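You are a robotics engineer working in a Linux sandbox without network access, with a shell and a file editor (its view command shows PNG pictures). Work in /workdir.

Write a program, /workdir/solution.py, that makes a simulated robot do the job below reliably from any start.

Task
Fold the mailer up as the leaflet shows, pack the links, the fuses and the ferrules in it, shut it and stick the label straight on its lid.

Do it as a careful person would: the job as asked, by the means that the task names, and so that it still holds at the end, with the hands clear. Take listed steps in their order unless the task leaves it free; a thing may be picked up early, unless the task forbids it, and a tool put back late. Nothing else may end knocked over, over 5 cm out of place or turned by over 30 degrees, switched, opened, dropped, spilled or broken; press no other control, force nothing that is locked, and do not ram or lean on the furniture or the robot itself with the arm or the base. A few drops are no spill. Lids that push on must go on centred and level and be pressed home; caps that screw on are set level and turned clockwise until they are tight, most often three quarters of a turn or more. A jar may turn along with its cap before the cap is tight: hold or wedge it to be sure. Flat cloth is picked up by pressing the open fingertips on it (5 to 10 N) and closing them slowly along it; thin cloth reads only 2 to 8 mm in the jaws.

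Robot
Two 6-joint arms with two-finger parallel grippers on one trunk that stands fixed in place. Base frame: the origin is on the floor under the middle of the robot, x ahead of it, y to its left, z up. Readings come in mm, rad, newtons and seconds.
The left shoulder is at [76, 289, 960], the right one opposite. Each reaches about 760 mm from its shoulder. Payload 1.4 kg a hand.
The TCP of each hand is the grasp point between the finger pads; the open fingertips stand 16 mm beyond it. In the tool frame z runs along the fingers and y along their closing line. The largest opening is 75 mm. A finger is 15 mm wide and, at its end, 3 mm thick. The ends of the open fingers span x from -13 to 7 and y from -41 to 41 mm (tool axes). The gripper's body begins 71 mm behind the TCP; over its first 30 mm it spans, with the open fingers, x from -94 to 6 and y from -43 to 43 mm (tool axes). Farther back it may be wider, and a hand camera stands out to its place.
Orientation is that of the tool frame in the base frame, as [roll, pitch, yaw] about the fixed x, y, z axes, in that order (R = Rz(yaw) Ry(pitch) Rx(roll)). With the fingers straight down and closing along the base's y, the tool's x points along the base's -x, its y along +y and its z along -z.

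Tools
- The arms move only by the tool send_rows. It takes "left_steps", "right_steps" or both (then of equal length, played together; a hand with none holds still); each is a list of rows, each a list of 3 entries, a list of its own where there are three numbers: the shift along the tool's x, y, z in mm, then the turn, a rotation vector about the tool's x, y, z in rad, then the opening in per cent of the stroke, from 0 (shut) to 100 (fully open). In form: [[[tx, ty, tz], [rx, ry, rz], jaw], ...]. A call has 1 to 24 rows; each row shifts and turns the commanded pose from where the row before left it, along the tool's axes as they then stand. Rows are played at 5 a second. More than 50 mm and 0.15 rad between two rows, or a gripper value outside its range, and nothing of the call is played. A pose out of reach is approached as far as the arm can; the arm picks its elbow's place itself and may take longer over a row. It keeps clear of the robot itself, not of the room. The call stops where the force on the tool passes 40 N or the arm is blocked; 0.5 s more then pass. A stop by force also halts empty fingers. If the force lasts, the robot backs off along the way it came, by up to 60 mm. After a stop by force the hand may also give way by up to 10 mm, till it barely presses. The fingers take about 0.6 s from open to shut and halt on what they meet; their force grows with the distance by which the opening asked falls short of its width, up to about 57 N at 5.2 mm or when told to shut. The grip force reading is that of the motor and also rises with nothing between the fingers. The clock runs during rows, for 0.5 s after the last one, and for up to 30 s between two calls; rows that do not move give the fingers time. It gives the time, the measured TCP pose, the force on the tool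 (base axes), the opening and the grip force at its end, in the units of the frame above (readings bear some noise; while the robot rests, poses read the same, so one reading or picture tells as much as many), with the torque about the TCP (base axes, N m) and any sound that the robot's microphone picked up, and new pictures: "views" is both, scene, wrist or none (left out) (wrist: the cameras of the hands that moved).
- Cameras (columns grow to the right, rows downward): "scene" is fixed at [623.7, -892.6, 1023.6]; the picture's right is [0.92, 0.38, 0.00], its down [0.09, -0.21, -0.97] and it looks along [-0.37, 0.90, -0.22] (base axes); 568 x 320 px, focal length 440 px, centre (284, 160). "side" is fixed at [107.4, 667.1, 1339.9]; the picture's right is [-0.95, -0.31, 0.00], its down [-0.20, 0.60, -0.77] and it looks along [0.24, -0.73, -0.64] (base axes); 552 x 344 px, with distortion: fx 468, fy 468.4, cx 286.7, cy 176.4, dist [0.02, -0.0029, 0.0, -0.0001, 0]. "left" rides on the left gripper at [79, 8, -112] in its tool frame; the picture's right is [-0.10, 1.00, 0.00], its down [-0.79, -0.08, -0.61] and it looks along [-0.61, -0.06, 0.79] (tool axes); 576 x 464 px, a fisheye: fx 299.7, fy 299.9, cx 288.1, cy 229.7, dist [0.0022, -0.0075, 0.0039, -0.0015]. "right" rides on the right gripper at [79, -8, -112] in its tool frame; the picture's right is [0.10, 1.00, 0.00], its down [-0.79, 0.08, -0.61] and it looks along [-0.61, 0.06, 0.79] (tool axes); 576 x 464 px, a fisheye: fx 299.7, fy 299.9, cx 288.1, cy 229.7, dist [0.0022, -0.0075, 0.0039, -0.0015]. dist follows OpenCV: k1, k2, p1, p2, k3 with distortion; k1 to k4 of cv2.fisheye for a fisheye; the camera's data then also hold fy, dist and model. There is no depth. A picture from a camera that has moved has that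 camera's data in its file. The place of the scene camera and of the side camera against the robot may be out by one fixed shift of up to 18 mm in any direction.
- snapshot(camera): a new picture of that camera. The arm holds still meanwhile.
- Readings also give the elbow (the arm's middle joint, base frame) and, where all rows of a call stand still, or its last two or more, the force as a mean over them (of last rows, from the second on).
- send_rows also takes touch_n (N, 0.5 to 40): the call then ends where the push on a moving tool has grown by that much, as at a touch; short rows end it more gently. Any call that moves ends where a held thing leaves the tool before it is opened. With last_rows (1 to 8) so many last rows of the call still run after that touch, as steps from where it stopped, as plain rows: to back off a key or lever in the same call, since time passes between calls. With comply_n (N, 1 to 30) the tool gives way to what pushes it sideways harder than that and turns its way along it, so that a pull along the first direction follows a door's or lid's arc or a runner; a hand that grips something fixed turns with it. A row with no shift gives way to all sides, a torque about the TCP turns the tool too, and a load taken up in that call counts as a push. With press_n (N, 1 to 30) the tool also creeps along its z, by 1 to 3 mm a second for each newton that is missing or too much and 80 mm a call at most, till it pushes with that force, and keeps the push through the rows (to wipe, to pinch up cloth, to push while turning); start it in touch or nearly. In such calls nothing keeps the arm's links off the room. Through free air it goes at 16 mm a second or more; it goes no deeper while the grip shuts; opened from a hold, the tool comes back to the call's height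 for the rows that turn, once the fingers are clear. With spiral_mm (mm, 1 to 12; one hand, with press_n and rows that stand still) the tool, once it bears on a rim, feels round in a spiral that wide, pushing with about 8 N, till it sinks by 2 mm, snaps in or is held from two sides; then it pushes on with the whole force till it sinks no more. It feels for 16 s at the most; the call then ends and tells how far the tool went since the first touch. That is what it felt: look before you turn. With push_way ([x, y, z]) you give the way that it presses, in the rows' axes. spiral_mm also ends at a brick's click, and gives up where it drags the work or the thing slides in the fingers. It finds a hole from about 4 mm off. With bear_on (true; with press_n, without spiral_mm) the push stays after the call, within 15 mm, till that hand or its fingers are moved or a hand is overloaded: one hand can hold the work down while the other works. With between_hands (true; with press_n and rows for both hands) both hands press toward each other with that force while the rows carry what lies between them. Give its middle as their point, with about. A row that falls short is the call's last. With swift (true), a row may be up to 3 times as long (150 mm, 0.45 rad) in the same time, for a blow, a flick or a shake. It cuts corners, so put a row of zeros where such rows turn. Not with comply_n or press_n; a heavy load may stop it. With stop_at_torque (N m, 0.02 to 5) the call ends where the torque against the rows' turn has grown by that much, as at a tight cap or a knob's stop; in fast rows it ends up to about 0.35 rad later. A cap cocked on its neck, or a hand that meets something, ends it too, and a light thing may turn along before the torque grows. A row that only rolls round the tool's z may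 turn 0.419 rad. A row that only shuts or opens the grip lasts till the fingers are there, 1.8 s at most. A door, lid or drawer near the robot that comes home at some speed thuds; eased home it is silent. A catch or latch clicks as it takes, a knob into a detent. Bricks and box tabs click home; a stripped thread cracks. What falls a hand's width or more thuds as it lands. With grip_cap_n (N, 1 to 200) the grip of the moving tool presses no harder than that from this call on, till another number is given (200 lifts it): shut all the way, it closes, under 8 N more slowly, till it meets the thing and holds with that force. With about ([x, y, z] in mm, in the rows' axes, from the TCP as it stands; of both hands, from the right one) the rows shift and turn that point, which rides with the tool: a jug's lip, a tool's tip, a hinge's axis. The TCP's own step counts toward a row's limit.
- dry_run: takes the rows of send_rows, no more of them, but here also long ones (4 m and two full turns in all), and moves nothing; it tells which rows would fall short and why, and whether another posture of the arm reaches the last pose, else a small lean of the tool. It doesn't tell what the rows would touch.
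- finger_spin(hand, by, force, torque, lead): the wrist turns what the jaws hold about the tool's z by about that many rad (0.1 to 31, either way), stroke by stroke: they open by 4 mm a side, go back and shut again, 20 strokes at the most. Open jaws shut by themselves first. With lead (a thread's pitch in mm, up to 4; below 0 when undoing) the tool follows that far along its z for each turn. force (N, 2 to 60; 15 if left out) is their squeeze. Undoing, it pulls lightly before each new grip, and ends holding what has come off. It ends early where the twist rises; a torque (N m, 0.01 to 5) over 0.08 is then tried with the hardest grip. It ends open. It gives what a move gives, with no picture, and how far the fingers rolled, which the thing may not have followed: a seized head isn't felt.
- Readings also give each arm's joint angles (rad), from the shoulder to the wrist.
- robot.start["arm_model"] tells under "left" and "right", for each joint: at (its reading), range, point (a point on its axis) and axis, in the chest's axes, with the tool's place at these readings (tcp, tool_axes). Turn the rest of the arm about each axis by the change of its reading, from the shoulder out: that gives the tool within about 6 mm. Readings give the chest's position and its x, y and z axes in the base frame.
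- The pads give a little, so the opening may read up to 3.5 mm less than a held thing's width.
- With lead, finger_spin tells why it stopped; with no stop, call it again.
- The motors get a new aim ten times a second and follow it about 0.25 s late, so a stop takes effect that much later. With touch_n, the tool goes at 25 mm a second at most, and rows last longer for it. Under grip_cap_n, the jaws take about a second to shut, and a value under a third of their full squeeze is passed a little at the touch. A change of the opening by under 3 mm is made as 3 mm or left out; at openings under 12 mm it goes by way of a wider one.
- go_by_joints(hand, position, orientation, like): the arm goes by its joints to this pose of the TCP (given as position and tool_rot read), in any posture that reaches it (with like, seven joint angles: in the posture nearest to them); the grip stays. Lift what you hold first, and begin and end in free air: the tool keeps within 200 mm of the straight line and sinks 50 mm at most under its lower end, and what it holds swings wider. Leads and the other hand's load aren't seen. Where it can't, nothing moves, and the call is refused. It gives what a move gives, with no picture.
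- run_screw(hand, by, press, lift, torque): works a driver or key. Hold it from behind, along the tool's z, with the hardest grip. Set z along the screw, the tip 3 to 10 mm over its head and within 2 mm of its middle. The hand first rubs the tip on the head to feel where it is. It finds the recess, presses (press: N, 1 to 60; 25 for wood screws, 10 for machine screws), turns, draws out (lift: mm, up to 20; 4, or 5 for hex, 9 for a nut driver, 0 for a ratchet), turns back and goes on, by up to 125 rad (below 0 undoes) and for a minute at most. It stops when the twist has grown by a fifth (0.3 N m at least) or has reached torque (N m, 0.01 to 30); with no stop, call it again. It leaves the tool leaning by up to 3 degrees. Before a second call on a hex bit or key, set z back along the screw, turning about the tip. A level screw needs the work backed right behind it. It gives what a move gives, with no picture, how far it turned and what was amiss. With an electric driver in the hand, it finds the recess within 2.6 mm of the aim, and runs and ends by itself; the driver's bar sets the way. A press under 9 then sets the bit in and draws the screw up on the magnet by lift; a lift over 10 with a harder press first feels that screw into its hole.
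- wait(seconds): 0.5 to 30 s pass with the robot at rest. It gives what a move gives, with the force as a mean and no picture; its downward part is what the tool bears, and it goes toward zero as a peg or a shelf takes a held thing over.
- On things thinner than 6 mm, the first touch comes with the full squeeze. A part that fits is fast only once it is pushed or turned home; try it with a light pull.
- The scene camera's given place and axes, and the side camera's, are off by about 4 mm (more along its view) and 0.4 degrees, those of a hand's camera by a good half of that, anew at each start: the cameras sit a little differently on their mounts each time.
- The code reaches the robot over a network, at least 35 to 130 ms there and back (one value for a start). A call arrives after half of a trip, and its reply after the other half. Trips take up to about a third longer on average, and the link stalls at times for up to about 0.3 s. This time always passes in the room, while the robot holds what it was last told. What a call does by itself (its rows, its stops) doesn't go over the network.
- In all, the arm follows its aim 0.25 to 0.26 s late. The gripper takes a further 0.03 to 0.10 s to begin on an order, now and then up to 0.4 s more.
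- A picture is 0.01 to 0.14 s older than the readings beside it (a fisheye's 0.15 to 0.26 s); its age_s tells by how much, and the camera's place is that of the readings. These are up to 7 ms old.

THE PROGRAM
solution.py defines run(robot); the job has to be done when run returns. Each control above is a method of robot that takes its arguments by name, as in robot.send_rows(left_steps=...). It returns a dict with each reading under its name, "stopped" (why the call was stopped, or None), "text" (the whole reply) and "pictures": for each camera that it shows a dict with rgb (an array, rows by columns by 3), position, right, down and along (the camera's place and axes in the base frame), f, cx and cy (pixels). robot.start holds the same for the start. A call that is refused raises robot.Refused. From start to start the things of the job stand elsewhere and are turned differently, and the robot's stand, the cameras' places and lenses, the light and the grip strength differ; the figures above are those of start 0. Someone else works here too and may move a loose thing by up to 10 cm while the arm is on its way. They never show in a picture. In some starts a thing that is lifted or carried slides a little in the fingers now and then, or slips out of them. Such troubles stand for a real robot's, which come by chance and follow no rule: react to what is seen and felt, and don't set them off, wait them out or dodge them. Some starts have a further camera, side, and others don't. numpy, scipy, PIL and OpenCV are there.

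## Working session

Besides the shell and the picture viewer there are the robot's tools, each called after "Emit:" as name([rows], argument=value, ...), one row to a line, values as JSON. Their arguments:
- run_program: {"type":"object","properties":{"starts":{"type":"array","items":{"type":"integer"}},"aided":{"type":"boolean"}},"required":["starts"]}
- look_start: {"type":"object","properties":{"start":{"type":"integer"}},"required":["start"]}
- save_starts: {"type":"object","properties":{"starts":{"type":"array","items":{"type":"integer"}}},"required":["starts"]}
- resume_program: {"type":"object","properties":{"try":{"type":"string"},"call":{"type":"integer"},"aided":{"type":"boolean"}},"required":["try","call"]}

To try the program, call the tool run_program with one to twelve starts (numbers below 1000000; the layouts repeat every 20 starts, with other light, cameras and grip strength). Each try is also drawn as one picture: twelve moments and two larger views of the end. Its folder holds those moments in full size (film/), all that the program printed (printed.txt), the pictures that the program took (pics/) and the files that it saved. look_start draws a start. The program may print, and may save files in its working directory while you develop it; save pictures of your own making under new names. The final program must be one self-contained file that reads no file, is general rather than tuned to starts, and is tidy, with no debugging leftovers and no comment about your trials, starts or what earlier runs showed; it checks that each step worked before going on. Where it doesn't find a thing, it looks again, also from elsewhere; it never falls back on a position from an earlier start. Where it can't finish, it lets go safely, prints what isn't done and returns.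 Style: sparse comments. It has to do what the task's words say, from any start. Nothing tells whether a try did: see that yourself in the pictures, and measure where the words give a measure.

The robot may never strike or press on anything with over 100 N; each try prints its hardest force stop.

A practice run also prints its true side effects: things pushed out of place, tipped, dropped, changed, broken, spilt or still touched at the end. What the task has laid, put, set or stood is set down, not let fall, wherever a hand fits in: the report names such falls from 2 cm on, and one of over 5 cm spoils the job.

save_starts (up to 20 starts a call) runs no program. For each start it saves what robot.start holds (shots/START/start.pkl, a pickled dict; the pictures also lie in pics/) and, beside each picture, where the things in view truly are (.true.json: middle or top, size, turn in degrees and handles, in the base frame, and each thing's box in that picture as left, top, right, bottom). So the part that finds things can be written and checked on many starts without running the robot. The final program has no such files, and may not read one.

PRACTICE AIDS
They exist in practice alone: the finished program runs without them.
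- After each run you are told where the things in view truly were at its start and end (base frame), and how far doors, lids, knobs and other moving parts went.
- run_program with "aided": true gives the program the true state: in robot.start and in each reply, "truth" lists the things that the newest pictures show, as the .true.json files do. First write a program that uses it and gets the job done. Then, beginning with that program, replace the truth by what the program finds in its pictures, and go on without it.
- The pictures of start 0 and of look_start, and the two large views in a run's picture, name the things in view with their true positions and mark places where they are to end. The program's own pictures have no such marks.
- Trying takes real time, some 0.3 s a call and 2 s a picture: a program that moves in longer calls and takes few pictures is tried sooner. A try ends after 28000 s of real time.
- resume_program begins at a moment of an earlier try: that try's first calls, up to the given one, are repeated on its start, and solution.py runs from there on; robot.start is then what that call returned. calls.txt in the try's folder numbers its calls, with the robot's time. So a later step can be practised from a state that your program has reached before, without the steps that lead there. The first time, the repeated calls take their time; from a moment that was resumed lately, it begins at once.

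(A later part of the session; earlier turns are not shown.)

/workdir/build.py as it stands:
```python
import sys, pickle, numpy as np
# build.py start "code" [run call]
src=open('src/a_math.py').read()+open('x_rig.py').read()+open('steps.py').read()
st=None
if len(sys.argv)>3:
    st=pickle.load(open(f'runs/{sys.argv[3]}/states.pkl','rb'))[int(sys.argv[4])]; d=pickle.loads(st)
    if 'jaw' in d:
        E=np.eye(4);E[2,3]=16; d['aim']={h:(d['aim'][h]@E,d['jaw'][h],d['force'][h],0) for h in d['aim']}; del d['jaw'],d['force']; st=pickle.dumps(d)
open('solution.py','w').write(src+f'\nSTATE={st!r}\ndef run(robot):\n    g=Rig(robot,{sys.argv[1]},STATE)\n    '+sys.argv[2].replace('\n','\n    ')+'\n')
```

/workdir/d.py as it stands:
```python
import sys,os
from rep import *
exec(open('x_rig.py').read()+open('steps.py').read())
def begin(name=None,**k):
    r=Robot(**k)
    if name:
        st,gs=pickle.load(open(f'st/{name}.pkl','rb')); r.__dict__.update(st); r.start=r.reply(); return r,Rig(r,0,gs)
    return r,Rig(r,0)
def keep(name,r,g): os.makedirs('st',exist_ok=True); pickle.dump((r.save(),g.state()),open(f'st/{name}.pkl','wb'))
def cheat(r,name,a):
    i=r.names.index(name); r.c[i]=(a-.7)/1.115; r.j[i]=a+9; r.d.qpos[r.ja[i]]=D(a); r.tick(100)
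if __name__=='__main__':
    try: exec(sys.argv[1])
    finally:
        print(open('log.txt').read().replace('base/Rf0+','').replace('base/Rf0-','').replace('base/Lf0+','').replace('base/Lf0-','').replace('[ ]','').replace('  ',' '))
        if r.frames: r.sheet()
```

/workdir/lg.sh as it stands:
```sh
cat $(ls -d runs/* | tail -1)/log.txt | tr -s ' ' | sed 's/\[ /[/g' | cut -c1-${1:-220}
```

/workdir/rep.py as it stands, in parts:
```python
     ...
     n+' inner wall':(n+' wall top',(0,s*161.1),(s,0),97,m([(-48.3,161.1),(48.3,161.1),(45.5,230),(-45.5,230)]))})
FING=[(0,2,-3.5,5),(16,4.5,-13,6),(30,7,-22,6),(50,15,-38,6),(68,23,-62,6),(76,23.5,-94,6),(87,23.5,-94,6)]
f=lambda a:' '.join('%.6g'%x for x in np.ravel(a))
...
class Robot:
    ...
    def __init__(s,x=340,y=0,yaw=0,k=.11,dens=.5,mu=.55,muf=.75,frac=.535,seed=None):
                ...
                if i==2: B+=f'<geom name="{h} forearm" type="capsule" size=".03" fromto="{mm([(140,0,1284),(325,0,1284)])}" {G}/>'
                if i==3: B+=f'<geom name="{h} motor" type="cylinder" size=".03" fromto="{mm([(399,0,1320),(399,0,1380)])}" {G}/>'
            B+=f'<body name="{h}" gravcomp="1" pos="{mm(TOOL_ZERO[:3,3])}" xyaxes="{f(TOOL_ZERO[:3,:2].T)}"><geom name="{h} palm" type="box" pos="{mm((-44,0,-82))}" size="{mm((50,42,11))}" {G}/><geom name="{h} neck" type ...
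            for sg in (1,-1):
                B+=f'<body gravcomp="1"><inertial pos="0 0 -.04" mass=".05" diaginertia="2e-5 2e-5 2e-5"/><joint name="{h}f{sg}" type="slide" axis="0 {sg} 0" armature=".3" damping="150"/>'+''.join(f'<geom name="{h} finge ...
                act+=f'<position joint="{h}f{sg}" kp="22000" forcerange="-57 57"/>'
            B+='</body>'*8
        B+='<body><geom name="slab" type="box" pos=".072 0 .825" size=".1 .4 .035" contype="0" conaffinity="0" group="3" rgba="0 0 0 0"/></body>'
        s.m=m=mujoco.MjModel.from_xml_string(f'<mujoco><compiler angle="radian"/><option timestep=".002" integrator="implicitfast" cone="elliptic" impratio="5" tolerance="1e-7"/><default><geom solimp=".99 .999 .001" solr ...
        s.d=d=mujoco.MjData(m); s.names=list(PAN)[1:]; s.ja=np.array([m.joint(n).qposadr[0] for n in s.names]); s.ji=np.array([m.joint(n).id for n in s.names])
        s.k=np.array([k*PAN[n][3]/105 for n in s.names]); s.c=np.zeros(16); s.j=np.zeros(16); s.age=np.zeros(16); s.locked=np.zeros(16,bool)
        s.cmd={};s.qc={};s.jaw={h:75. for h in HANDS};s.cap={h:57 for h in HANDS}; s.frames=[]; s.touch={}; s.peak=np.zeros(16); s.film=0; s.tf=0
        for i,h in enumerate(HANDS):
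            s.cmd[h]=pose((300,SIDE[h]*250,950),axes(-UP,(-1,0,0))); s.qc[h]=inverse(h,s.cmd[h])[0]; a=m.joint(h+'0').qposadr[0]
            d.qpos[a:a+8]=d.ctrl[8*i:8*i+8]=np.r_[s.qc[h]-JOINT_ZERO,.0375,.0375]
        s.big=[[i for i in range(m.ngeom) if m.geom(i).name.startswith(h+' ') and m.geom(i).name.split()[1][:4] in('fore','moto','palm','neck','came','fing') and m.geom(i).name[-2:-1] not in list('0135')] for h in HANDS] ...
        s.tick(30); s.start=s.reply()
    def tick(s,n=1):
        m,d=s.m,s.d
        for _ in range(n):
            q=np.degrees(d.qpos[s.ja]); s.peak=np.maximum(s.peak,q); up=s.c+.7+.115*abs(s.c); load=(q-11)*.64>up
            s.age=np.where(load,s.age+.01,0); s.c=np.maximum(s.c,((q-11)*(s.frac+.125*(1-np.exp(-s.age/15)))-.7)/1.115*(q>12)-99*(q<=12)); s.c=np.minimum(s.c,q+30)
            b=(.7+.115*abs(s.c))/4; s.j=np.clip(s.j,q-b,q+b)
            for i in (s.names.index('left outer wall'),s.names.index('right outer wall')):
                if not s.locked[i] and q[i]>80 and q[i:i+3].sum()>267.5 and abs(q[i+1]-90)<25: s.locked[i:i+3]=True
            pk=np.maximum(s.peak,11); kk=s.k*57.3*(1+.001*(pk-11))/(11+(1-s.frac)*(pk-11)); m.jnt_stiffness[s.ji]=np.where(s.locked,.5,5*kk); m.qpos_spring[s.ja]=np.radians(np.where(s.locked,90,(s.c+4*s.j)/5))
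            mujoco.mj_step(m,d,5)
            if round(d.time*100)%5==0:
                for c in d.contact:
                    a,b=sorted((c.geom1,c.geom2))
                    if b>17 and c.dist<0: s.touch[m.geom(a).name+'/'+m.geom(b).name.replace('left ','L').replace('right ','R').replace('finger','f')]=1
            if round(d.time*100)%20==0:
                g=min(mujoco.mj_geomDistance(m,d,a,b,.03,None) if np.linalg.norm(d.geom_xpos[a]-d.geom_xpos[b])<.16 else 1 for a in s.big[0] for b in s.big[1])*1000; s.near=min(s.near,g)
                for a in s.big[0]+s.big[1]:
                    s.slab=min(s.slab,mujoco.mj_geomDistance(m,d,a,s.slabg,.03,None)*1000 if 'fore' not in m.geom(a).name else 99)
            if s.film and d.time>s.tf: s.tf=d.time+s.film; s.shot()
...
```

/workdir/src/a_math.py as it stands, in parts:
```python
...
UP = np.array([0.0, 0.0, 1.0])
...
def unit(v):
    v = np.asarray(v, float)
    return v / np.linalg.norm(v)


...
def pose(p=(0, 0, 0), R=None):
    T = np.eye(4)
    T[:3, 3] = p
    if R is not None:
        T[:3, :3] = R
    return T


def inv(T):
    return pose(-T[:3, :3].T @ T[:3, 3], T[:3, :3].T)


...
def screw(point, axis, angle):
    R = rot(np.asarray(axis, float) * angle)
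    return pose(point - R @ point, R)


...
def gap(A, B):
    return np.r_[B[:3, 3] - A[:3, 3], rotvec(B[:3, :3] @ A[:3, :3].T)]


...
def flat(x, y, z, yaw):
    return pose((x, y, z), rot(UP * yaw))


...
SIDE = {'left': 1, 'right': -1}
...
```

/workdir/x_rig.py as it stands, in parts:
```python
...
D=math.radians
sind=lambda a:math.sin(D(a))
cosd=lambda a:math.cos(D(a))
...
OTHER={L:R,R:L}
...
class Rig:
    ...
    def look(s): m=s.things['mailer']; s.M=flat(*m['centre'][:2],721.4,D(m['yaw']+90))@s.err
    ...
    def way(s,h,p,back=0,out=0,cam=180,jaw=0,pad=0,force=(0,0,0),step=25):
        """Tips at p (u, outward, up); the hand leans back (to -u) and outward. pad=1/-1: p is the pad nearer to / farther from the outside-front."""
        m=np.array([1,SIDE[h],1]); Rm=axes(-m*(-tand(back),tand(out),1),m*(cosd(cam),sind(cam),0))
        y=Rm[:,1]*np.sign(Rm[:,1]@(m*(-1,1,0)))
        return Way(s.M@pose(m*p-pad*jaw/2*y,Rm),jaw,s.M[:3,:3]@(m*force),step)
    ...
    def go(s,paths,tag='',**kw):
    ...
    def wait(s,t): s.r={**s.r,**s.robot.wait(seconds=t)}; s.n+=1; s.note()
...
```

```bash
cd /workdir && cp steps.py steps_v2.py && cat > steps.py <<'E'
def hold(g,h,u,v,back=0,out=40,cam=90,jaw=0,press=20,top=110,also={}):
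    w=lambda z,**k: g.way(h,(u,v,z),back,out,cam,jaw,**k)
    g.go({h:[w(top),w(12),w(1,step=4),w(2,force=(0,0,-press))],**also},'held')
def release(g,h,up=110):
    A=g.aim[h]; g.go({h:[A._replace(force=A.force*0,step=5),A._replace(T=pose((0,0,up))@A.T,force=A.force*0,step=20)]})
def flap(g,h,hinge,way,**base):
    e=np.array([*way,0.]); o=np.array([*hinge,0.])
    def at(a,r,n=0,push=0,load=0,s=0,**k):
        rad=e*cosd(a)+UP*sind(a); tan=UP*cosd(a)-e*sind(a)
        return g.way(h,o+rad*r+tan*n+s*np.array([abs(e[1]),abs(e[0]),0]),force=tan*push-rad*load,**{**base,**k})
    return at
def pin(g,h,hinge,way,length,to=60,P=9,follow=.5,fast=7,**k):
    o=OTHER[h]; H=g.aim[o]; at=flap(g,h,hinge,way,**k); key='out' if way[1] else 'back'; r=length+2
    g.go({h:[at(0,r+7,30),at(0,r+7,5,step=10),at(0,r+7,-1.4,step=2.5),at(0,r+7,-1.4,-4)]})
    g.go({h:[at(0,r+1,-1.4,-4,3,step=2)]+[at(0,r,-1.4,-4,P*f) for f in (.6,.8,1)],o:[H]*4+[H._replace(force=H.force+g.M[:3,:2]@(np.array(way)*(1,SIDE[h]))*3)]},'pinned')
    arc=lambda a,p,**kk: at(a,r,-1.4,1.5,p,**{key:k.get(key,0)+follow*max(a-8,0)},**kk)
    g.go({h:[at(0,r,-1.4,0,P),arc(10,P,step=fast*.7)]+[arc(a,p,step=fast) for a,p in zip(np.linspace(10,to,4)[1:],(P,P*.8,P*.6))]},'creased',views='wrist')
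    g.go({h:[arc(to,0),at(to,length+25,10,step=10,**{key:k.get(key,0)+follow*(to-8)})],o:[H]},'let',views='wrist')
def wing(g,h=L):
    o=OTHER[h]; k=dict(back=0,out=2)
    g.go({h:[g.way(h,(178,144,90),**k)],o:[g.way(o,(175,25,110),20,35,150)]})
    hold(g,o,175,25,20,35,150)
    pin(g,h,(178,72),(0,1),62,**k)
def wing2(g,h=L):
    at=flap(g,h,(178,72),(0,1),out=45,step=10)
    g.go({h:[at(0,76,45),at(0,74,3),at(0,57,2,step=5)]},'under',views='wrist')
    g.go({h:[at(a,r,0,1.5) for a,r in ((12,54),(30,50),(50,46),(72,44))]},'72',views='wrist')
    g.go({h:[at(40,44),at(15,44),at(6,44)]},'rest',views='wrist')
def back_wall(g,h=L,r=124):
    o=OTHER[h]
    release(g,o); hold(g,o,-10,55,0,42,90,60)
    at=flap(g,h,(51.5,0),(1,0),step=12); arc=lambda a,v,out,n=0,f=0: at(a,r,n,f,s=v,out=out)
    g.go({h:[arc(0,108,50,3),arc(8,104,56,3,1),arc(18,92,60,3,1.5)]},'under',views='wrist')
    g.go({h:[arc(a,88,60,0,1.5) for a in (30,45,65,88)]},'88',views='wrist')
    g.go({h:[arc(a,90,60) for a in (60,40,24)]+[arc(22,50,62)]},'rest',views='wrist')
    release(g,o,40); hold(g,o,0,150,0,42,90,70,top=40)
    g.go({h:[arc(a,50,out,-4,f) for a,out,f in ((40,62,0),(60,60,1),(80,55,1.5),(100,50,1.5))]},'100',views='wrist')
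    g.go({h:[arc(a,50,45,-4,f) for a,f in ((120,1.5),(139,1.8))]},'140',views='wrist')
    g.wait(20)
    g.go({h:[arc(a,50,55,-4) for a in (120,100,80,62)]+[arc(60,165,55)]},'off',views='both')
E
python3 d.py "r,g=begin(x=324,y=10,yaw=3); r.views=((140,25),); wing(g); wing2(g); back_wall(g); keep('back',r,g)"
```

```text
1 l e[-1 0 -3] F[-9 3 -1] r e[-1 1 -2] F[-5 -2 0] [0 0] 3  
2 held r e[-1 0 2] F[-2 -1 22] [0 0] 3  [lid/Rf0-]
3 l e[0 0 0] F[1 0 6] [0 0] 3  [lid/Rf0- table/Lf0+]
4 pinned l e[ 0 -1 0] F[-10 12  6] r e[-1 1 2] F[-2 -4 22] [0 0] 3  [table/Lf0+ lid/Rf0- Llid_wing/Lf0-]
5 creased l e[ 0 5 -6] F[9 3 1] [0 0] 3 Llid_wing=52 [table/Lf0+ lid/Rf0- Llid_wing/Lf0-]
6 let l e[ 0 -2 3] F[-1 0 -2] r e[-2 2 2] F[-2 -1 22] [0 0] 3 Llid_wing=23 [lid/Rf0- Llid_wing/Lf0-]
7 under l e[-1 -1 -1] F[4 1 0] [0 0] 3 Llid_wing=23 [lid/Rf0-]
8 72 l e[ 3 19 -1] F[-3 8 1] [ 0 -2] 2 Llid_wing=48 [lid/Rf0- Llid_wing/Lf0- Llid_wing/Lf0+]
9 rest l e[ 3 -6 29] F[-9 2 9] [ 1 -2] 2 Llid_wing=39 [lid/Rf0- Llid_wing/Lf0+ Llid_wing/Lf0-]
10 r e[1 2 5] F[ 0 0 -1] [ 1 -1] 3 Llid_wing=9 [lid/Rf0- Llid_wing/Lf0+ Llid_wing/Lf0-]
12 held r e[ 1 -4 2] F[ 1 -3 24] [-1 0] 4 Llid_wing=9 [Llid_wing/Lf0+ Llid_wing/Lf0- ][ Llid_wing/Lf0+ Llid_wing/Lf0-]
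13 under l e[-1 -3 8] F[ 7 2 -2] [-1 0] 4 Llid_wing=17 [ Llid_wing/Lf0+ Llid_wing/Lf0-]
14 88 l e[-8 -1 0] F[ 5 2 -2] [-1 0] 4 Llid_wing=17 
15 rest l e[-1 -1 0] F[1 1 2] [-1 0] 4 Llid_wing=17 
16 r e[1 1 2] F[ 0 0 -3] [-1 0] 4 Llid_wing=17 
17 held r e[ 1 -1 2] F[ 2 -1 21] [0 1] 4 Llid_wing=17 [Rwall_top/Rf0- Router/Rf0+ Rwall_top/Rf0+]
18 100 l e[-10  0 -2] F[ 6 0 -2] [-1 1] 4 Llid_wing=17 [Router/Rf0+ Rwall_top/Rf0-]
19 140 l e[-10  4 -5] F[1 1 2] [-1 1] 4 Llid_wing=17 [Router/Rf0+ Rwall_top/Rf0-]
22 off l e[1 1 0] F[-6 -2 2] [-1 1] 4 Llid_wing=17 [Router/Rf0+ Rwall_top/Rf0-][Router/Rf0+ Rwall_top/Rf0-]
```

```bash
cd /workdir && python3 d.py "r,g=begin(x=324,y=10,yaw=3); g.quiet=1; r.views=((180,3),); r.centre=(178,110,30); r.zoom=1400; wing(g); keep('wing',r,g); r.frames=[]; r.film=.4; r.tf=r.d.time+1.5; wing2(g)" | tail -3
```

```text
8 72 l e[ 3 19 -1] F[-3 8 1] [ 0 -2] 2 Llid_wing=48 [lid/Rf0- Llid_wing/Lf0- Llid_wing/Lf0+]
9 rest l e[ 3 -6 29] F[-9 2 9] [ 1 -2] 2 Llid_wing=39 [lid/Rf0- Llid_wing/Lf0+ Llid_wing/Lf0-]
```

View /workdir/v/a.png

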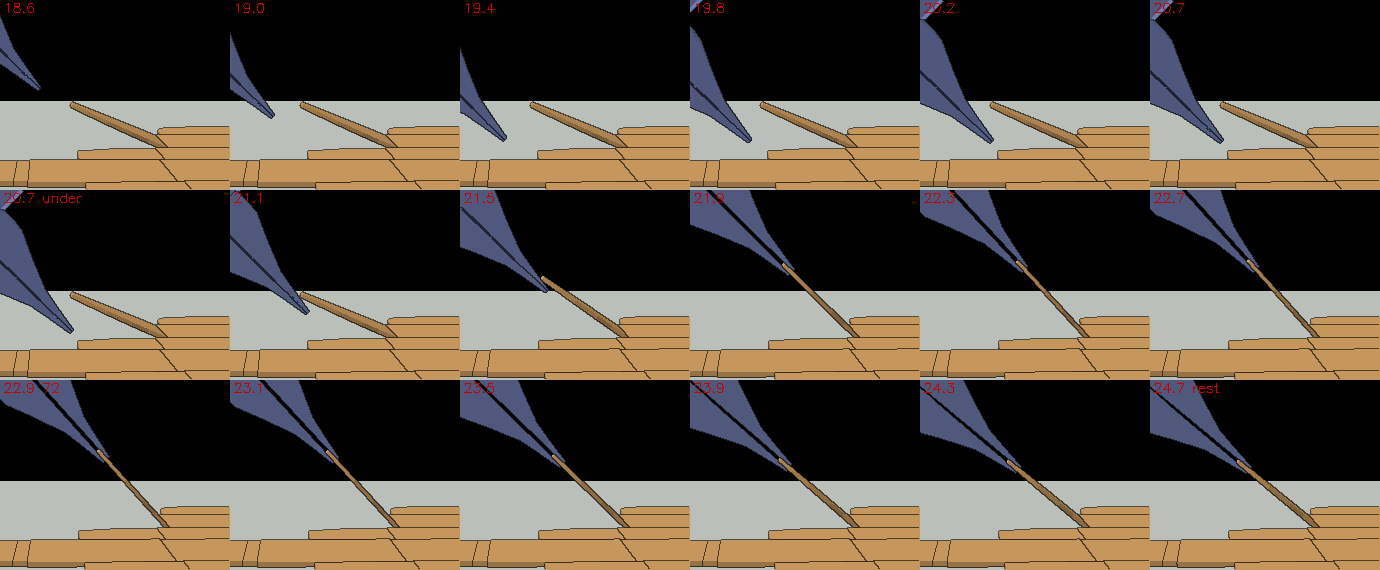

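```bash
cd /workdir && sed -i 's/^FING=\[(0,2,-3.5,5),(16,4.5,-13,6),(30,7,-22,6)/FING=[(0,2,-3.5,5),(30,6.9,-22,6)/; s/not in list(.0135.)/not in list("024")/; s/timestep=".002"/timestep=".001"/; s/solref=".005 1"\/><\/default>/solref=".0025 1"\/><\/default>/; s/mujoco.mj_step(m,d,5)/mujoco.mj_step(m,d,10)/' rep.py && time python3 d.py "r,g=begin(x=324,y=10,yaw=3); r.views=((140,25),); wing(g); wing2(g); back_wall(g); keep('back',r,g)" | tail -16
```

```text
5 creased l e[ 0 5 -6] F[9 3 1] [0 0] 3 Llid_wing=53 [table/Lf0+ lid/Rf0- Llid_wing/Lf0-]
6 let l e[ 0 -2 3] F[-1 0 -2] r e[-2 1 2] F[-2 -1 22] [0 0] 3 Llid_wing=24 [lid/Rf0- Llid_wing/Lf0-]
7 under l e[-1 -1 -1] F[4 1 0] [0 0] 3 Llid_wing=24 [lid/Rf0-]
8 72 l e[2 3 1] F[-1 3 -2] [ 0 -1] 3 Llid_wing=71 [lid/Rf0- Llid_wing/Lf0- Llid_wing/Lf0+]
9 rest l e[ 0 0 -1] F[-7 -1 2] [ 0 -1] 3 Llid_wing=32 [lid/Rf0- Llid_wing/Lf0-]
10 r e[1 2 5] F[ 0 0 -1] [ 0 -1] 3 Llid_wing=32 [lid/Rf0-]
12 held r e[-1 0 3] F[ 0 -1 23] [0 0] 3 Llid_wing=32 
13 under l e[0 3 0] F[ 7 4 -3] [0 0] 3 back=6 Llid_wing=53 [ Llid_wing/Lf0-]
14 88 l e[ 2 4 -6] F[ 7 3 -3] [0 0] 3 back=72 Llid_wing=60 lid=5 [ Llid_wing/Lf0-]
15 rest l e[ 8 9 -2] F[1 4 2] [ 3 -2] 1 back=25 Llid_wing=45 [ Llid_wing/Lf0- Llid_wing/Lf1- Llid_wing/Lf2- Llid_wing/Lf3-]
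16 r e[1 1 1] F[ 0 0 -3] [ 2 -9] -2 back=28 Llid_wing=39 [ Llid_wing/Lf0- Llid_wing/Lf2- Llid_wing/Lf3-]
17 held r e[ 0 -1 3] F[ 1 -1 22] [ 1 -9] -2 back=28 Llid_wing=39 [Llid_wing/Lf2- Router/Rf0- Router/Rf0+]
18 100 l e[25 7 3] F[10 4 1] [-8 -7] 1 6 back=83 Llid_wing=38 lid=4 Rfront_ear=5 Rlid_wing=-10 Router=5 [Llid_wing/Lf2- Router/Rf0+ Router/Rf0- Llid_wing/Lf0- Rlid_wing/Rf3- Rlid_wing/Rf4-]
19 140 l e[71 19 15] F[ 8 21 17] [-13 -8] 3 back=94 Llid_wing=62 lid=4 Rlid_wing=-30 [Llid_wing/Lf0- Rlid_wing/Rf3- Rlid_wing/Rf4- Router/Rf0+ Router/Rf0-]
22 off l e[1 1 0] F[-6 -2 2] [-28 -9] 11 back=112 Llid_wing=32 lid=4 [lid/Lf0+ Rlid_wing/Rf3+ Router/Rf0+ Router/Rf0- Rlid_wing/Rpalm][Rlid_wing/Rpalm Router/Rf0+ Router/Rf0-]

real	0m31.618s
user	0m31.639s
sys	0m0.070s
```

```bash
cd /workdir && python3 - <<'E'
s=open('steps.py').read()
i=s.index('def back_wall')
s=s[:i]+'''def back_wall(g,h=L,r=124):
    o=OTHER[h]
    release(g,o); hold(g,o,-10,55,0,42,90,60)
    at=flap(g,h,(51.5,0),(1,0),step=12); arc=lambda a,v,out,n=0,f=0: at(a,r,n,f,s=v,out=out)
    g.go({h:[arc(0,108,52,3),arc(8,106,60,3,1),arc(18,98,66,3,1.5)]},'under',views='wrist')
    g.go({h:[arc(a,v,66,0,1.5) for a,v in ((30,92),(45,88),(65,86),(85,80))]+[arc(84,66,66,-4,1.5),arc(88,50,66,-4,1.5)]},'88',views='wrist')
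    g.go({h:[arc(a,50,66,-4) for a in (65,45,30)]},'rest',views='wrist')
    release(g,o,40); hold(g,o,0,176,0,45,90,70,top=40)
    g.go({h:[arc(a,50,out,-4,f) for a,out,f in ((45,66,0),(60,66,1),(80,60,1.5),(100,50,1.5))]},'100',views='wrist')
    g.go({h:[arc(a,50,45,-4,f) for a,f in ((120,1.5),(139,1.8))]},'140',views='wrist')
    g.wait(20)
    g.go({h:[arc(a,50,60,-4) for a in (120,100,80,62)]+[arc(60,150,60)]},'off',views='both')
'''
open('steps.py','w').write(s)
E
time python3 d.py "r,g=begin('wing'); r.views=((140,25),); wing2(g); back_wall(g); keep('back',r,g)" | tail -16
```

```text
Traceback (most recent call last):
  File "/workdir/d.py", line 13, in <module>
    try: exec(sys.argv[1])
         ~~~~^^^^^^^^^^^^^
  File "<string>", line 1, in <module>
  File "<string>", line 102, in wing2
  File "<string>", line 62, in go
  File "/workdir/rep.py", line 111, in send_rows
    s.tick()
    ~~~~~~^^
  File "/workdir/rep.py", line 80, in tick
    s.slab=min(s.slab,mujoco.mj_geomDistance(m,d,a,s.slabg,.03,None)*1000 if 'fore' not in m.geom(a).name else 99)
                                                                                           ~~~~~~^^^
IndexError: Invalid index 52. Valid indices from 0 to 50

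real	0m0.555s
user	0m0.633s
sys	0m0.044s
```

```bash
cd /workdir && time python3 d.py "r,g=begin(x=324,y=10,yaw=3); r.views=((140,25),); g.quiet=1; wing(g); wing2(g); keep('wing',r,g); r.frames=[]; g.quiet=0; back_wall(g); keep('back',r,g)" | tail -10
```

```text
12 held r e[-1 0 3] F[ 0 -1 23] [0 0] 3 Llid_wing=32 
13 under l e[-2 2 -1] F[ 6 3 -4] [0 0] 3 back=6 Llid_wing=47 [ Llid_wing/Lf0-]
14 88 l e[-7 -2 -2] F[ 5 0 -2] [0 0] 3 back=20 Llid_wing=53 [ Llid_wing/Lf0- Llid_wing/Lf0+]
15 rest l e[1 1 1] F[-7 -1 3] [0 0] 3 back=9 Llid_wing=50 lid=-3 [ Llid_wing/Lf2+]
16 r e[1 2 2] F[ 0 0 -3] [3 0] 3 18 back=18 Llid_wing=51 [ Llid_wing/Lf2+]
17 held r e[-2 -1 3] F[ 0 -2 23] [0 0] 3 back=9 Llid_wing=50 lid=-3 [Rinner/Rf0+ Llid_wing/Lf2+ Rinner/Rf0-]
18 100 l e[-10  0 -2] F[ 5 0 -2] [0 0] 2 back=18 Llid_wing=50 [Llid_wing/Lf2+ Rinner/Rf0+ Rinner/Rf0-]
19 140 l e[-10  4 -5] F[1 1 2] [0 0] 2 back=18 Llid_wing=50 [Rinner/Rf0+ Rinner/Rf0-]
22 off l e[1 1 0] F[-6 -3 2] [ 0 -7] 3 back=18 Llid_wing=50 [Rinner/Rf0+ Rinner/Rf0-][Rinner/Rf0+ Rinner/Rf0-]

real	0m23.597s
user	0m23.676s
sys	0m0.088s
```

```bash
cd /workdir && python3 - <<'E'
s=open('steps.py').read()
i=s.index('def wing2')
s=s[:i]+'''def turned(g,W,point,axis,a,**k):
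    return W._replace(T=g.M@screw(np.array(point,float),np.array(axis,float),D(a))@inv(g.M)@W.T,**k)
def wing2(g,h=L):
    at=flap(g,h,(180,72),(0,1),out=50,step=10,jaw=45,pad=1)
    g.go({h:[at(0,76,45),at(0,74,3),at(0,57,3,step=5)]},'under',views='wrist')
    g.go({h:[at(a,r,-1.4,1.5) for a,r in ((14,54),(30,50),(40,44),(40,36))]+[at(40,36,-1.4,jaw=3)]+[at(40,36,0,jaw=0)]*3},'pinch',views='wrist',grip_cap_n=30)
def back_wall(g,h=L,r=124):
    o=OTHER[h]; W=g.aim[h]
    release(g,o); hold(g,o,-10,55,0,42,90,60)
    lift=lambda a,w,W=W: turned(g,turned(g,W,(0,72,0),(1,0,0),w-40),(51.5,0,0),(0,-1,0),a,step=12,force=g.M[:3,:3]@np.array([-sind(a),0,cosd(a)])*1.5)
    g.go({h:[lift(a,w) for a,w in ((15,38),(30,28),(45,18),(60,8),(75,0))]},'75',views='wrist')
    g.go({h:[lift(a,w) for a,w in ((55,8),(36,15))]+[lift(36,15)._replace(jaw=30),lift(36,15,W._replace(T=W.T@pose((0,0,-40)),jaw=30))]},'rest',views='wrist')
    at=flap(g,h,(51.5,0),(1,0),step=12); arc=lambda a,v,out,n=0,f=0: at(a,r,n,f,s=v,out=out)
    g.go({h:[arc(20,150,68),arc(17,110,68),arc(17,50,68)]},'behind',views='wrist')
    release(g,o,40); hold(g,o,0,176,0,45,90,70,top=40)
    g.go({h:[arc(a,50,out,-4,f) for a,out,f in ((30,68,0),(45,68,1),(60,66,1.5),(80,60,1.5),(100,50,1.5))]},'100',views='wrist')
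    g.go({h:[arc(a,50,45,-4,f) for a,f in ((120,1.5),(139,1.8))]},'140',views='wrist')
    g.wait(20)
    g.go({h:[arc(a,50,60,-4) for a in (120,100,80,62)]+[arc(60,150,60)]},'off',views='both')
'''
open('steps.py','w').write(s)
E
time python3 d.py "r,g=begin(x=324,y=10,yaw=3); r.views=((140,25),); g.quiet=1; wing(g); keep('wing',r,g); r.frames=[]; g.quiet=0; wing2(g);  back_wall(g); keep('back',r,g)" | tail -13
```

```text
2 held r e[-2 0 2] F[-2 -1 22] [0 0] 3  [lid/Rf0-]
3 l e[0 0 0] F[1 0 6] [0 0] 3  [lid/Rf0- table/Lf0+]
4 pinned l e[0 0 0] F[-11 12  6] r e[-2 1 2] F[-2 -4 22] [0 0] 3  [table/Lf0+ lid/Rf0- Llid_wing/Lf0-]
5 creased l e[ 0 5 -6] F[9 3 1] [0 0] 3 Llid_wing=53 [table/Lf0+ lid/Rf0- Llid_wing/Lf0-]
6 let l e[ 0 -2 3] F[-1 0 -2] r e[-2 1 2] F[-2 -1 22] [0 0] 3 Llid_wing=24 [lid/Rf0- Llid_wing/Lf0-]
7 under l e[-1 -1 -1] F[ 8 1 -2] [0 0] 3 Llid_wing=24 [lid/Rf0-]
8 pinch l e[1 1 1] F[-7 -1 2] [0 0] 3 Llid_wing=39 [lid/Rf0- Llid_wing/Lf0+ Llid_wing/Lf0-]
9 r e[1 2 5] F[ 0 0 -1] [ 2 -3] 4 Llid_wing=39 [lid/Rf0- Llid_wing/Lf0+ Llid_wing/Lf0-]
11 held r e[0 1 3] F[ 1 -1 21] [ 3 -1] 3 Llid_wing=39 [Llid_wing/Lf0+ Llid_wing/Lf0- ][ Llid_wing/Lf0+ Llid_wing/Lf0-]
LIMIT left 75 [-0.01, 0.85, 2.32, -1.6, 0.04, 0.26] -0.06
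12 75 l e[-4 2 -4] F[1 1 1] [-10 -8] 9 back=65 Llid_wing=-6 lid=8 left out of reach [-0.  0.9 2.3 -1.6 0.  0.3][ Llid_wing/Lf0+ Llid_wing/Lf0-]
short

real	0m14.241s
user	0m14.154s
sys	0m0.130s
```

```bash
cd /workdir && sed -i 's/((15,38),(30,28),(45,18),(60,8),(75,0))/((15,38),(30,32),(48,26),(66,20))/; s/((55,8),(36,15))\]+\[lift(36,15)._replace(jaw=30),lift(36,15,W/((48,20),(30,22))]+[lift(30,22)._replace(jaw=30),lift(30,22,W/' steps.py && python3 d.py "r,g=begin('wing'); r.views=((140,25),); g.quiet=0; wing2(g);  back_wall(g); keep('back',r,g)" | tail -9
```

```text
12 75 l e[-2 3 -6] F[1 1 2] [-3 -5] 6 back=59 Llid_wing=18 lid=6 [ Llid_wing/Lf0+ Llid_wing/Lf0-]
13 rest l e[-2 -1 6] F[-1 -2 -3] [-3 -8] 5 back=22 Llid_wing=21 [ Llid_wing/Lf0+ Llid_wing/Lf0-]
14 behind l e[6 6 0] F[ 6 4 -2] [ 0 -10] 3 back=20 Llid_wing=39 [ Llid_wing/Lf2- Llid_wing/Lf0- Llid_wing/Lf3-]
15 r e[1 1 2] F[ 0 0 -3] [ -3 -17] 0 back=23 Llid_wing=28 [ Llid_wing/Lf2- Llid_wing/Lf3- Llid_wing/Lf0-]
16 held r e[-2 -3 1] F[ 3 -1 21] [ -4 -22] -2 back=22 Llid_wing=25 [Llid_wing/Lf2- Rinner/Rf0+]
17 100 l e[-10  0 -2] F[ 5 0 -2] [-37 -22] 8 back=19 Llid_wing=23 [Llid_wing/Lf2- Rinner/Rf0+ table/Rf0- Llid_wing/Lf1- Rwall_top/Rf0- Llid_wing/Lf0- Rwall_top/Rf0+]
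18 140 l e[-10  4 -5] F[1 1 2] [-37 -22] 8 back=19 Llid_wing=23 [table/Rf0- Rwall_top/Rf0+]
21 off l e[1 1 0] F[-6 -3 2] [-36 -22] 8 back=19 Llid_wing=23 [table/Rf0- Rwall_top/Rf0+][table/Rf0- Rwall_top/Rf0+]
```

```bash
cd /workdir && python3 - <<'E'
s=open('steps.py').read()
i=s.index('def back_wall')
s=s[:i].replace('grip_cap_n=30','grip_cap_n=12')+'''def back_wall(g,h=L):
    o=OTHER[h]; W=g.aim[h]
    release(g,o); hold(g,o,-10,55,0,42,90,60,press=25)
    lift=lambda a,w,W=W,f=1.5: turned(g,turned(g,W,(0,72,0),(1,0,0),w-40),(51.5,0,0),(0,-1,0),a,step=12,force=g.M[:3,:3]@np.array([-sind(a),0,cosd(a)])*f)
    g.go({h:[lift(a,w) for a,w in ((15,38),(30,34),(45,30),(58,26))]},'58',views='wrist')
    g.go({h:[lift(40,26),lift(24,26,f=0),lift(24,26,f=0)._replace(jaw=30),lift(24,26,W._replace(T=W.T@pose((0,0,-45)),jaw=30),0)]},'rest',views='wrist')
def back_wall2(g,h=L):
    o=OTHER[h]
    at=flap(g,h,(51.5,0),(1,0),step=15); arc=lambda a,r,out,f=0,v=48: at(a,r,-4,f,s=v,out=out)
    g.go({h:[arc(22,195,55,v=150),arc(9,186,62,v=110),arc(7,184,64)]},'behind',views='wrist')
    g.go({h:[arc(a,r,64,1) for a,r in ((20,182),(35,180),(50,180),(65,178),(80,170),(88,150))]},'88',views='wrist')
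    g.go({h:[arc(a,r,64) for a,r in ((75,150),(60,165),(45,176),(32,180))]},'rest',views='wrist')
    release(g,o,40); hold(g,o,0,176,0,45,90,70,top=40)
    g.go({h:[arc(a,r,out,f) for a,r,out,f in ((45,178,64,0),(60,170,64,.5),(80,150,60,1),(100,130,50,1.5))]},'100',views='wrist')
    g.go({h:[arc(a,r,45,f) for a,r,f in ((120,120,1.5),(139,115,1.8))]},'140',views='wrist')
    g.wait(20)
    g.go({h:[arc(a,125,60) for a in (120,100,80,62)]+[arc(60,125,60,v=160)]},'off',views='both')
'''
open('steps.py','w').write(s)
E
python3 d.py "r,g=begin('wing'); r.views=((140,25),); g.quiet=0; wing2(g);  back_wall(g); back_wall2(g); keep('back',r,g)" | tail -12
```

```text
11 held r e[-1 1 3] F[ 1 -1 27] [0 1] 3 Llid_wing=39 [Llid_wing/Lf0+ Llid_wing/Lf0- ][ Llid_wing/Lf0+ Llid_wing/Lf0-]
12 58 l e[ 2 1 -1] F[ 5 -1 -4] [-1 1] 3 back=54 Llid_wing=27 lid=4 [ Llid_wing/Lf0+ Llid_wing/Lf0-]
13 rest l e[1 1 1] F[-1 -1 -2] [-1 1] 3 back=19 Llid_wing=24 [ Llid_wing/Lf0+ Llid_wing/Lf0-]
14 behind l e[-1 -2 0] F[13 1 -3] [-1 1] 3 back=19 Llid_wing=24 
15 88 l e[1 0 2] F[ 7 1 -1] [-1 1] 3 back=84 Llid_wing=24 lid=9 [ tuck_flap/Lf0- lid/Lf0+ lid/Lf0- tuck_flap/Lf0+ Llid_wing/Lf0+]
16 rest l e[ 0 0 -2] F[-8 -2 1] [-1 1] 3 back=36 Llid_wing=24 [ lid/Lf0+ lid/Lf0- Llid_wing/Lf0+ lid/Lf1- tuck_flap/Lf0-]
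17 r e[0 2 2] F[ 0 0 -3] [-1 1] 3 back=36 Llid_wing=24 [ tuck_flap/Lf0-]
18 held r e[ 0 -2 3] F[ 1 -2 23] [-1 0] 3 back=36 Llid_wing=23 [tuck_flap/Lf0- Rinner/Rf0- Rinner/Rf0+]
19 100 l e[ 0 -3 4] F[7 0 0] [-4 0] 4 back=95 Llid_wing=23 lid=8 [Rinner/Rf0+ Rinner/Rf0- tuck_flap/Lf0- lid/Lf0- lid/Lf1- lid/Lf0+ Llid_wing/Lf0+]
20 140 l e[-4 -2 3] F[1 1 7] [-4 0] 4 back=134 Llid_wing=24 lid=10 [lid/Lf0+ Rinner/Rf0+ Rinner/Rf0-]
22 off l e[1 2 0] F[-6 -3 2] [-24  2] 11 back=73 Llid_wing=23 [lid/Lf0+ Rinner/Rf0+ Rinner/Rf0- lid/Lf0- lid/Lf1- lid/Lf2-]
```

```bash
cd /workdir; python3 build.py 16 "g.look(); release(g,R); wing(g); g.look(); wing2(g); back_wall(g); g.look(); back_wall2(g)" 013_start16 2
```

```text
(no output)
```

Emit:
resume_program(try="013_start16", call=2, aided=true)

```text
start 16: the program ran to its end; ended at 97 s after 23 calls; force stops 0; side effects: mb box right inner is still touched; picture: runs/031_start16/film.png
truly, at the start (base frame, mm): mailer middle [324.0, 10.0, 721.0], turned -87.0 degrees; links middle [565.0, -179.0, 737.0], turned -4.0 degrees; mailer inside top [328.0, 10.0, 723.0], turned -87.0 degrees; fuses middle [560.0, -257.0, 737.0], turned -4.0 degrees; ferrules middle [554.0, -334.0, 737.0], turned -4.0 degrees; label middle [441.0, 424.0, 795.0], turned -91.0 degrees; mailer left outer wall middle [318.0, 129.0, 721.0], turned to -0.0 degrees (shut 90.0, open 0.0); mailer left wall top middle [316.0, 168.0, 721.0], turned to -0.0 degrees (shut 90.0, open 0.0); mailer left back ear middle [404.0, 117.0, 721.0], turned to 0.0 degrees (shut 90.0, open 0.0); mailer left front ear middle [233.0, 109.0, 721.0], turned to -0.0 degrees (shut 90.0, open 0.0); mailer left inner wall middle [314.0, 206.0, 721.0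], turned to -0.0 degrees (shut 90.0, open 0.0); mailer back wall middle [411.0, 15.0, 721.0], turned to -0.0 degrees (shut 90.0, open 0.0); mailer front wall middle [237.0, 6.0, 721.0], turned to 0.0 degrees (shut 90.0, open 0.0); mailer left lid wing middle [491.0, 117.0, 721.0], turned to 0.0 degrees (shut 90.0, open 0.0); mailer lid middle [496.0, 19.0, 721.0], turned to -0.0 degrees (shut 90.0, open 0.0); mailer right outer wall middle [330.0, -109.0, 721.0], turned to -0.0 degrees (shut 90.0, open 0.0)
truly, at the end (base frame, mm): mailer middle [325.0, 11.0, 722.0], turned -87.0 degrees; links middle [565.0, -179.0, 737.0], turned -4.0 degrees; mailer inside top [329.0, 11.0, 723.0], turned -87.0 degrees; fuses middle [560.0, -257.0, 737.0], turned -4.0 degrees; ferrules middle [554.0, -334.0, 737.0], turned -4.0 degrees; label middle [441.0, 424.0, 795.0], turned -91.0 degrees; mailer right inner wall middle [334.0, -185.0, 721.0], turned to 0.3 degrees (shut 90.0, open 0.0); mailer right wall top middle [332.0, -147.0, 721.0], turned to -0.3 degrees (shut 90.0, open 0.0); mailer right outer wall middle [331.0, -108.0, 722.0], turned to 0.0 degrees (shut 90.0, open 0.0); mailer left lid wing middle [381.0, 109.0, 842.0], turned to 27.4 degrees (shut 90.0, open 0.0); mailer right back ear middle [388.0, -89.0, 755.0], turned to -1.2 degrees (shut 90.0, open 0.0); mailer left back ear middle [378.0, 116.0, 755.0], turned to -1.2 degrees (shut 90.0, open 0.0); mailer right front ear middle [244.0, -96.0, 722.0], turned to 0.7 degrees (shut 90.0, open 0.0); mailer right lid wing middle [402.0, -84.0, 840.0], turned to 0.1 degrees (shut 90.0, open 0.0); mailer left wall top middle [318.0, 168.0, 722.0], turned to -0.0 degrees (shut 90.0, open 0.0); mailer left inner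 wall middle [316.0, 206.0, 722.0], turned to -0.0 degrees (shut 90.0, open 0.0)
truly, parts that move: mailer left outer wall turns from 90 (shut) to 0 (open) degrees: -0 at the start, -0 to -0 on the way, 0 at the end; mailer left wall top turns from 90 (shut) to 0 (open) degrees: -0 at the start, -0 to -0 on the way, -0 at the end; mailer left back ear turns from 90 (shut) to 0 (open) degrees: 0 at the start, -3.9 to 0 on the way, -1.2 at the end; mailer left front ear turns from 90 (shut) to 0 (open) degrees: -0 at the start, -0 to -0 on the way, 0 at the end; mailer left inner wall turns from 90 (shut) to 0 (open) degrees: -0 at the start, -0 to -0 on the way, -0 at the end; mailer back wall turns from 90 (shut) to 0 (open) degrees: -0 at the start, -0 to 137.4 on the way, 137.4 at the end; mailer front wall turns from 90 (shut) to 0 (open) degrees: 0 at the start, 0 to 0 on the way, 0 at the end; mailer left lid wing turns from 90 (shut) to 0 (open) degrees: 0 at the start, 0 to 64.8 on the way, 27.4 at the end
```

```bash
cd /workdir && ./lg.sh 200
```

```text
3 r e[-3 0 1] F[0 0 -1] [0 0] 3 
4 l e[-2 1 2] F[-9 1 0] r e[1 1 1] F[-5 -2 0] [0 0] 3 
5 held r e[-7 -4 0] F[0 0 20] [0 1] 3 
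6 l e[-1 1 -3] F[0 0 6] [0 1] 3 
7 pinned l e[-2 1 -2] F[-4 11 5] r e[-6 0 1] F[-1 -4 20] [0 1] 3 
8 creased l e[0 0 -2] F[3 2 3] [0 1] 3 Llid_wing=65 
9 let l e[0 -1 -1] F[3 0 -1] r e[-6 -4 0] F[0 0 21] [0 1] 3 Llid_wing=30 
10 under l e[-2 1 -3] F[5 1 -2] [0 0] 3 Llid_wing=30 
11 pinch l e[0 4 -4] F[-3 0 1] [1 0] 3 Llid_wing=41 
12 r e[0 -1 0] F[0 0 -2] [1 0] 3 Llid_wing=41 
14 held r e[-9 -5 -2] F[-2 -1 27] [1 0] 3 Llid_wing=40 
15 58 l e[5 2 -1] F[3 0 -2] [1 0] 3 back=55 Llid_wing=28 lid=4 
16 rest l e[1 1 0] F[4 2 -2] [1 0] 3 back=21 Llid_wing=27 
17 behind l e[2 1 2] F[9 1 -4] [0 0] 3 back=21 Llid_wing=27 the left forearm leant on something, up to 5 N
18 88 l e[2 -1 4] F[5 1 -1] [0 0] 3 back=84 Llid_wing=27 lid=8 
19 rest l e[0 1 -1] F[-6 0 1] [0 0] 3 back=38 Llid_wing=27 
20 r e[-1 1 0] F[-1 1 -2] [0 0] 3 back=37 Llid_wing=27 
21 held r e[-2 -1 1] F[0 -1 20] [0 0] 3 back=37 Llid_wing=27 
22 100 l e[-2 -3 3] F[6 -1 -2] [0 0] 3 back=100 Llid_wing=27 lid=6 
23 140 l e[-3 -1 1] F[1 1 4] [0 0] 3 back=136 Llid_wing=27 lid=10 
25 off l e[-2 1 0] F[-5 -2 2] [0 0] 3 Llid_wing=27 
```

View /workdir/runs/031_start16/film.png

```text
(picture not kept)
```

```bash
cd /workdir; cat >> steps.py <<'E'
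def drag(g,h,x,y,yaw,u=-10,v=35,press=12):
    hold(g,h,u,v,0,35,90,70,press)
    goal=flat(x,y,721.4,D(yaw))
    for i in range(3):
        d=gap(g.M,goal)
        if np.linalg.norm(d[:2])<6 and abs(d[5])<D(2.5): break
        W=g.aim[h]; pull=np.r_[unit(d[:2]),0]*press*.35*min(1,np.linalg.norm(d)/10)
        g.go({h:[W._replace(force=W.force+pull),W._replace(T=goal@inv(g.M)@W.T,force=W.force+pull,step=8),W._replace(T=goal@inv(g.M)@W.T)]},'drag',views='wrist')
        g.look()
    release(g,h,60)
def front_wall(g,h=L):
    o=OTHER[h]; k=dict(back=1,cam=90)
    g.go({h:[g.way(h,(-120,150,130),**k),g.way(h,(-131,8,100),**k)],o:[g.way(o,(0,8,70),0,42,90)]}); hold(g,o,0,8,0,42,90,top=40)
    pin(g,h,(-51.5,8),(-1,0),71,follow=.35,**k)
def front_wall2(g,h=L):
    o=OTHER[h]; at=flap(g,h,(-51.5,30),(-1,0),cam=90,step=10,back=8)
    g.go({h:[at(0,78,75,back=3),at(0,76,12,back=3)]},'out',views='wrist')
    g.go({h:[at(14,68,0,1,2),at(30,62,0,2,2)]+[at(a,56,-4,2.5,out=a/4) for a in (48,66,86)]},'86',views='wrist')
    g.go({h:[at(a,56,-4,out=20) for a in (70,50,32)]},'rest',views='wrist')
    release(g,o,40); hold(g,o,0,176,0,45,90,70,top=40)
    g.go({h:[at(a,56,-4,f,out=20) for a,f in ((50,.5),(70,1.5),(90,2.5),(115,2.8),(139,3.5))]},'140',views='wrist')
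    g.wait(20)
    g.go({h:[at(a,56,-4,out=20) for a in (120,100,80,62)]+[at(60,56,-4,out=20)._replace(T=pose((0,0,70))@at(60,56,-4,out=20).T)]},'off',views='wrist')
E
python3 d.py "r,g=begin('back'); r.views=((140,25),); cheat(r,'back wall',80); release(g,R); g.look(); drag(g,R,372,10,0); front_wall(g); g.look(); front_wall2(g); keep('front',r,g)" | tail -22
```

```text
23 r e[ 2 -1 2] F[ 1 0 -3] [-25  3] 11 back=78 Llid_wing=23 [Rinner/Rf0+ Rinner/Rf0-]
24 held r e[-2 1 2] F[ 0 0 14] [0 0] 11 back=78 Llid_wing=23 
25 drag r e[-50 14  9] F[-13 -3 26] [10 -3] 12 back=72 Llid_wing=23 [ tuck_flap/Rmotor]
26 drag r e[-16 13  4] F[-10 -2 19] [ 56 -17] 17 4 back=60 Llid_wing=23 [ tuck_flap/Rmotor back/Rf0- ]
27 drag r e[ 2 21 3] F[4 7 5] [ 1 -3] 17 back=60 Llid_wing=23 [ back/Rf0- ]
28 r e[1 3 2] F[ 0 0 -2] [ 0 -4] 17 back=60 Llid_wing=23 
29 l e[-1 0 -1] F[-3 6 0] r e[0 0 0] F[-5 -3 1] [ 0 -4] 17 back=60 Llid_wing=23 
30 held r e[-1 0 3] F[ 1 0 22] [ 0 -4] 17 back=60 Llid_wing=23 ARMS12
31 l e[0 0 0] F[1 0 7] [ 0 -4] 17 back=60 Llid_wing=23 [ table/Lf0-] ARMS12
32 pinned l e[1 0 0] F[-12  3  6] r e[-1 0 3] F[ 4 1 22] [ 0 -4] 17 back=60 Llid_wing=23 [table/Lf0-  front/Lf0+] SLAB0
33 creased l e[13 4 -4] F[ 2 -5 -1] [ 0 -4] 17 back=60 front=20 Llid_wing=23 [table/Lf0-  front/Lf0+]
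34 let l e[2 0 2] F[ 1 1 -2] r e[-1 0 3] F[ 1 0 22] [ 0 -4] 17 back=60 front=20 Llid_wing=23 
35 out l e[ 0 1 -1] F[ 0 -1 2] [0 0] 17 back=60 front=20 Llid_wing=23 
36 86 l e[-1 -3 5] F[-1 -4 1] [1 0] 16 back=60 front=85 Llid_wing=23 [ front/Lf0+] ARMS7
37 rest l e[-10 -3  1] F[-2 -1 5] [1 0] 16 back=60 front=35 Llid_wing=23 [ front/Lf0+] ARMS8
38 r e[1 1 2] F[ 0 0 -2] [6 0] 15 back=60 front=36 Llid_wing=23 [ front/Lf0+]
39 held r e[-1 -2 3] F[ 0 -1 22] [ 7 -1] 15 back=60 front=36 Llid_wing=23 [front/Lf0+ Rinner/Rf0- Rinner/Rf0+] SLAB0
40 140 l e[-4 -3 2] F[-7 2 6] [16 -3] 12 back=60 front=116 Llid_wing=23 [front/Lf0+ Rinner/Rf0+ Rinner/Rf0-]
42 off l e[ 0 -1 1] F[ 1 0 -2] [ 49 -14] 2 back=60 front=57 Llid_wing=23 [front/Lf0+ Rinner/Rf0+ Rinner/Rf0-]
```

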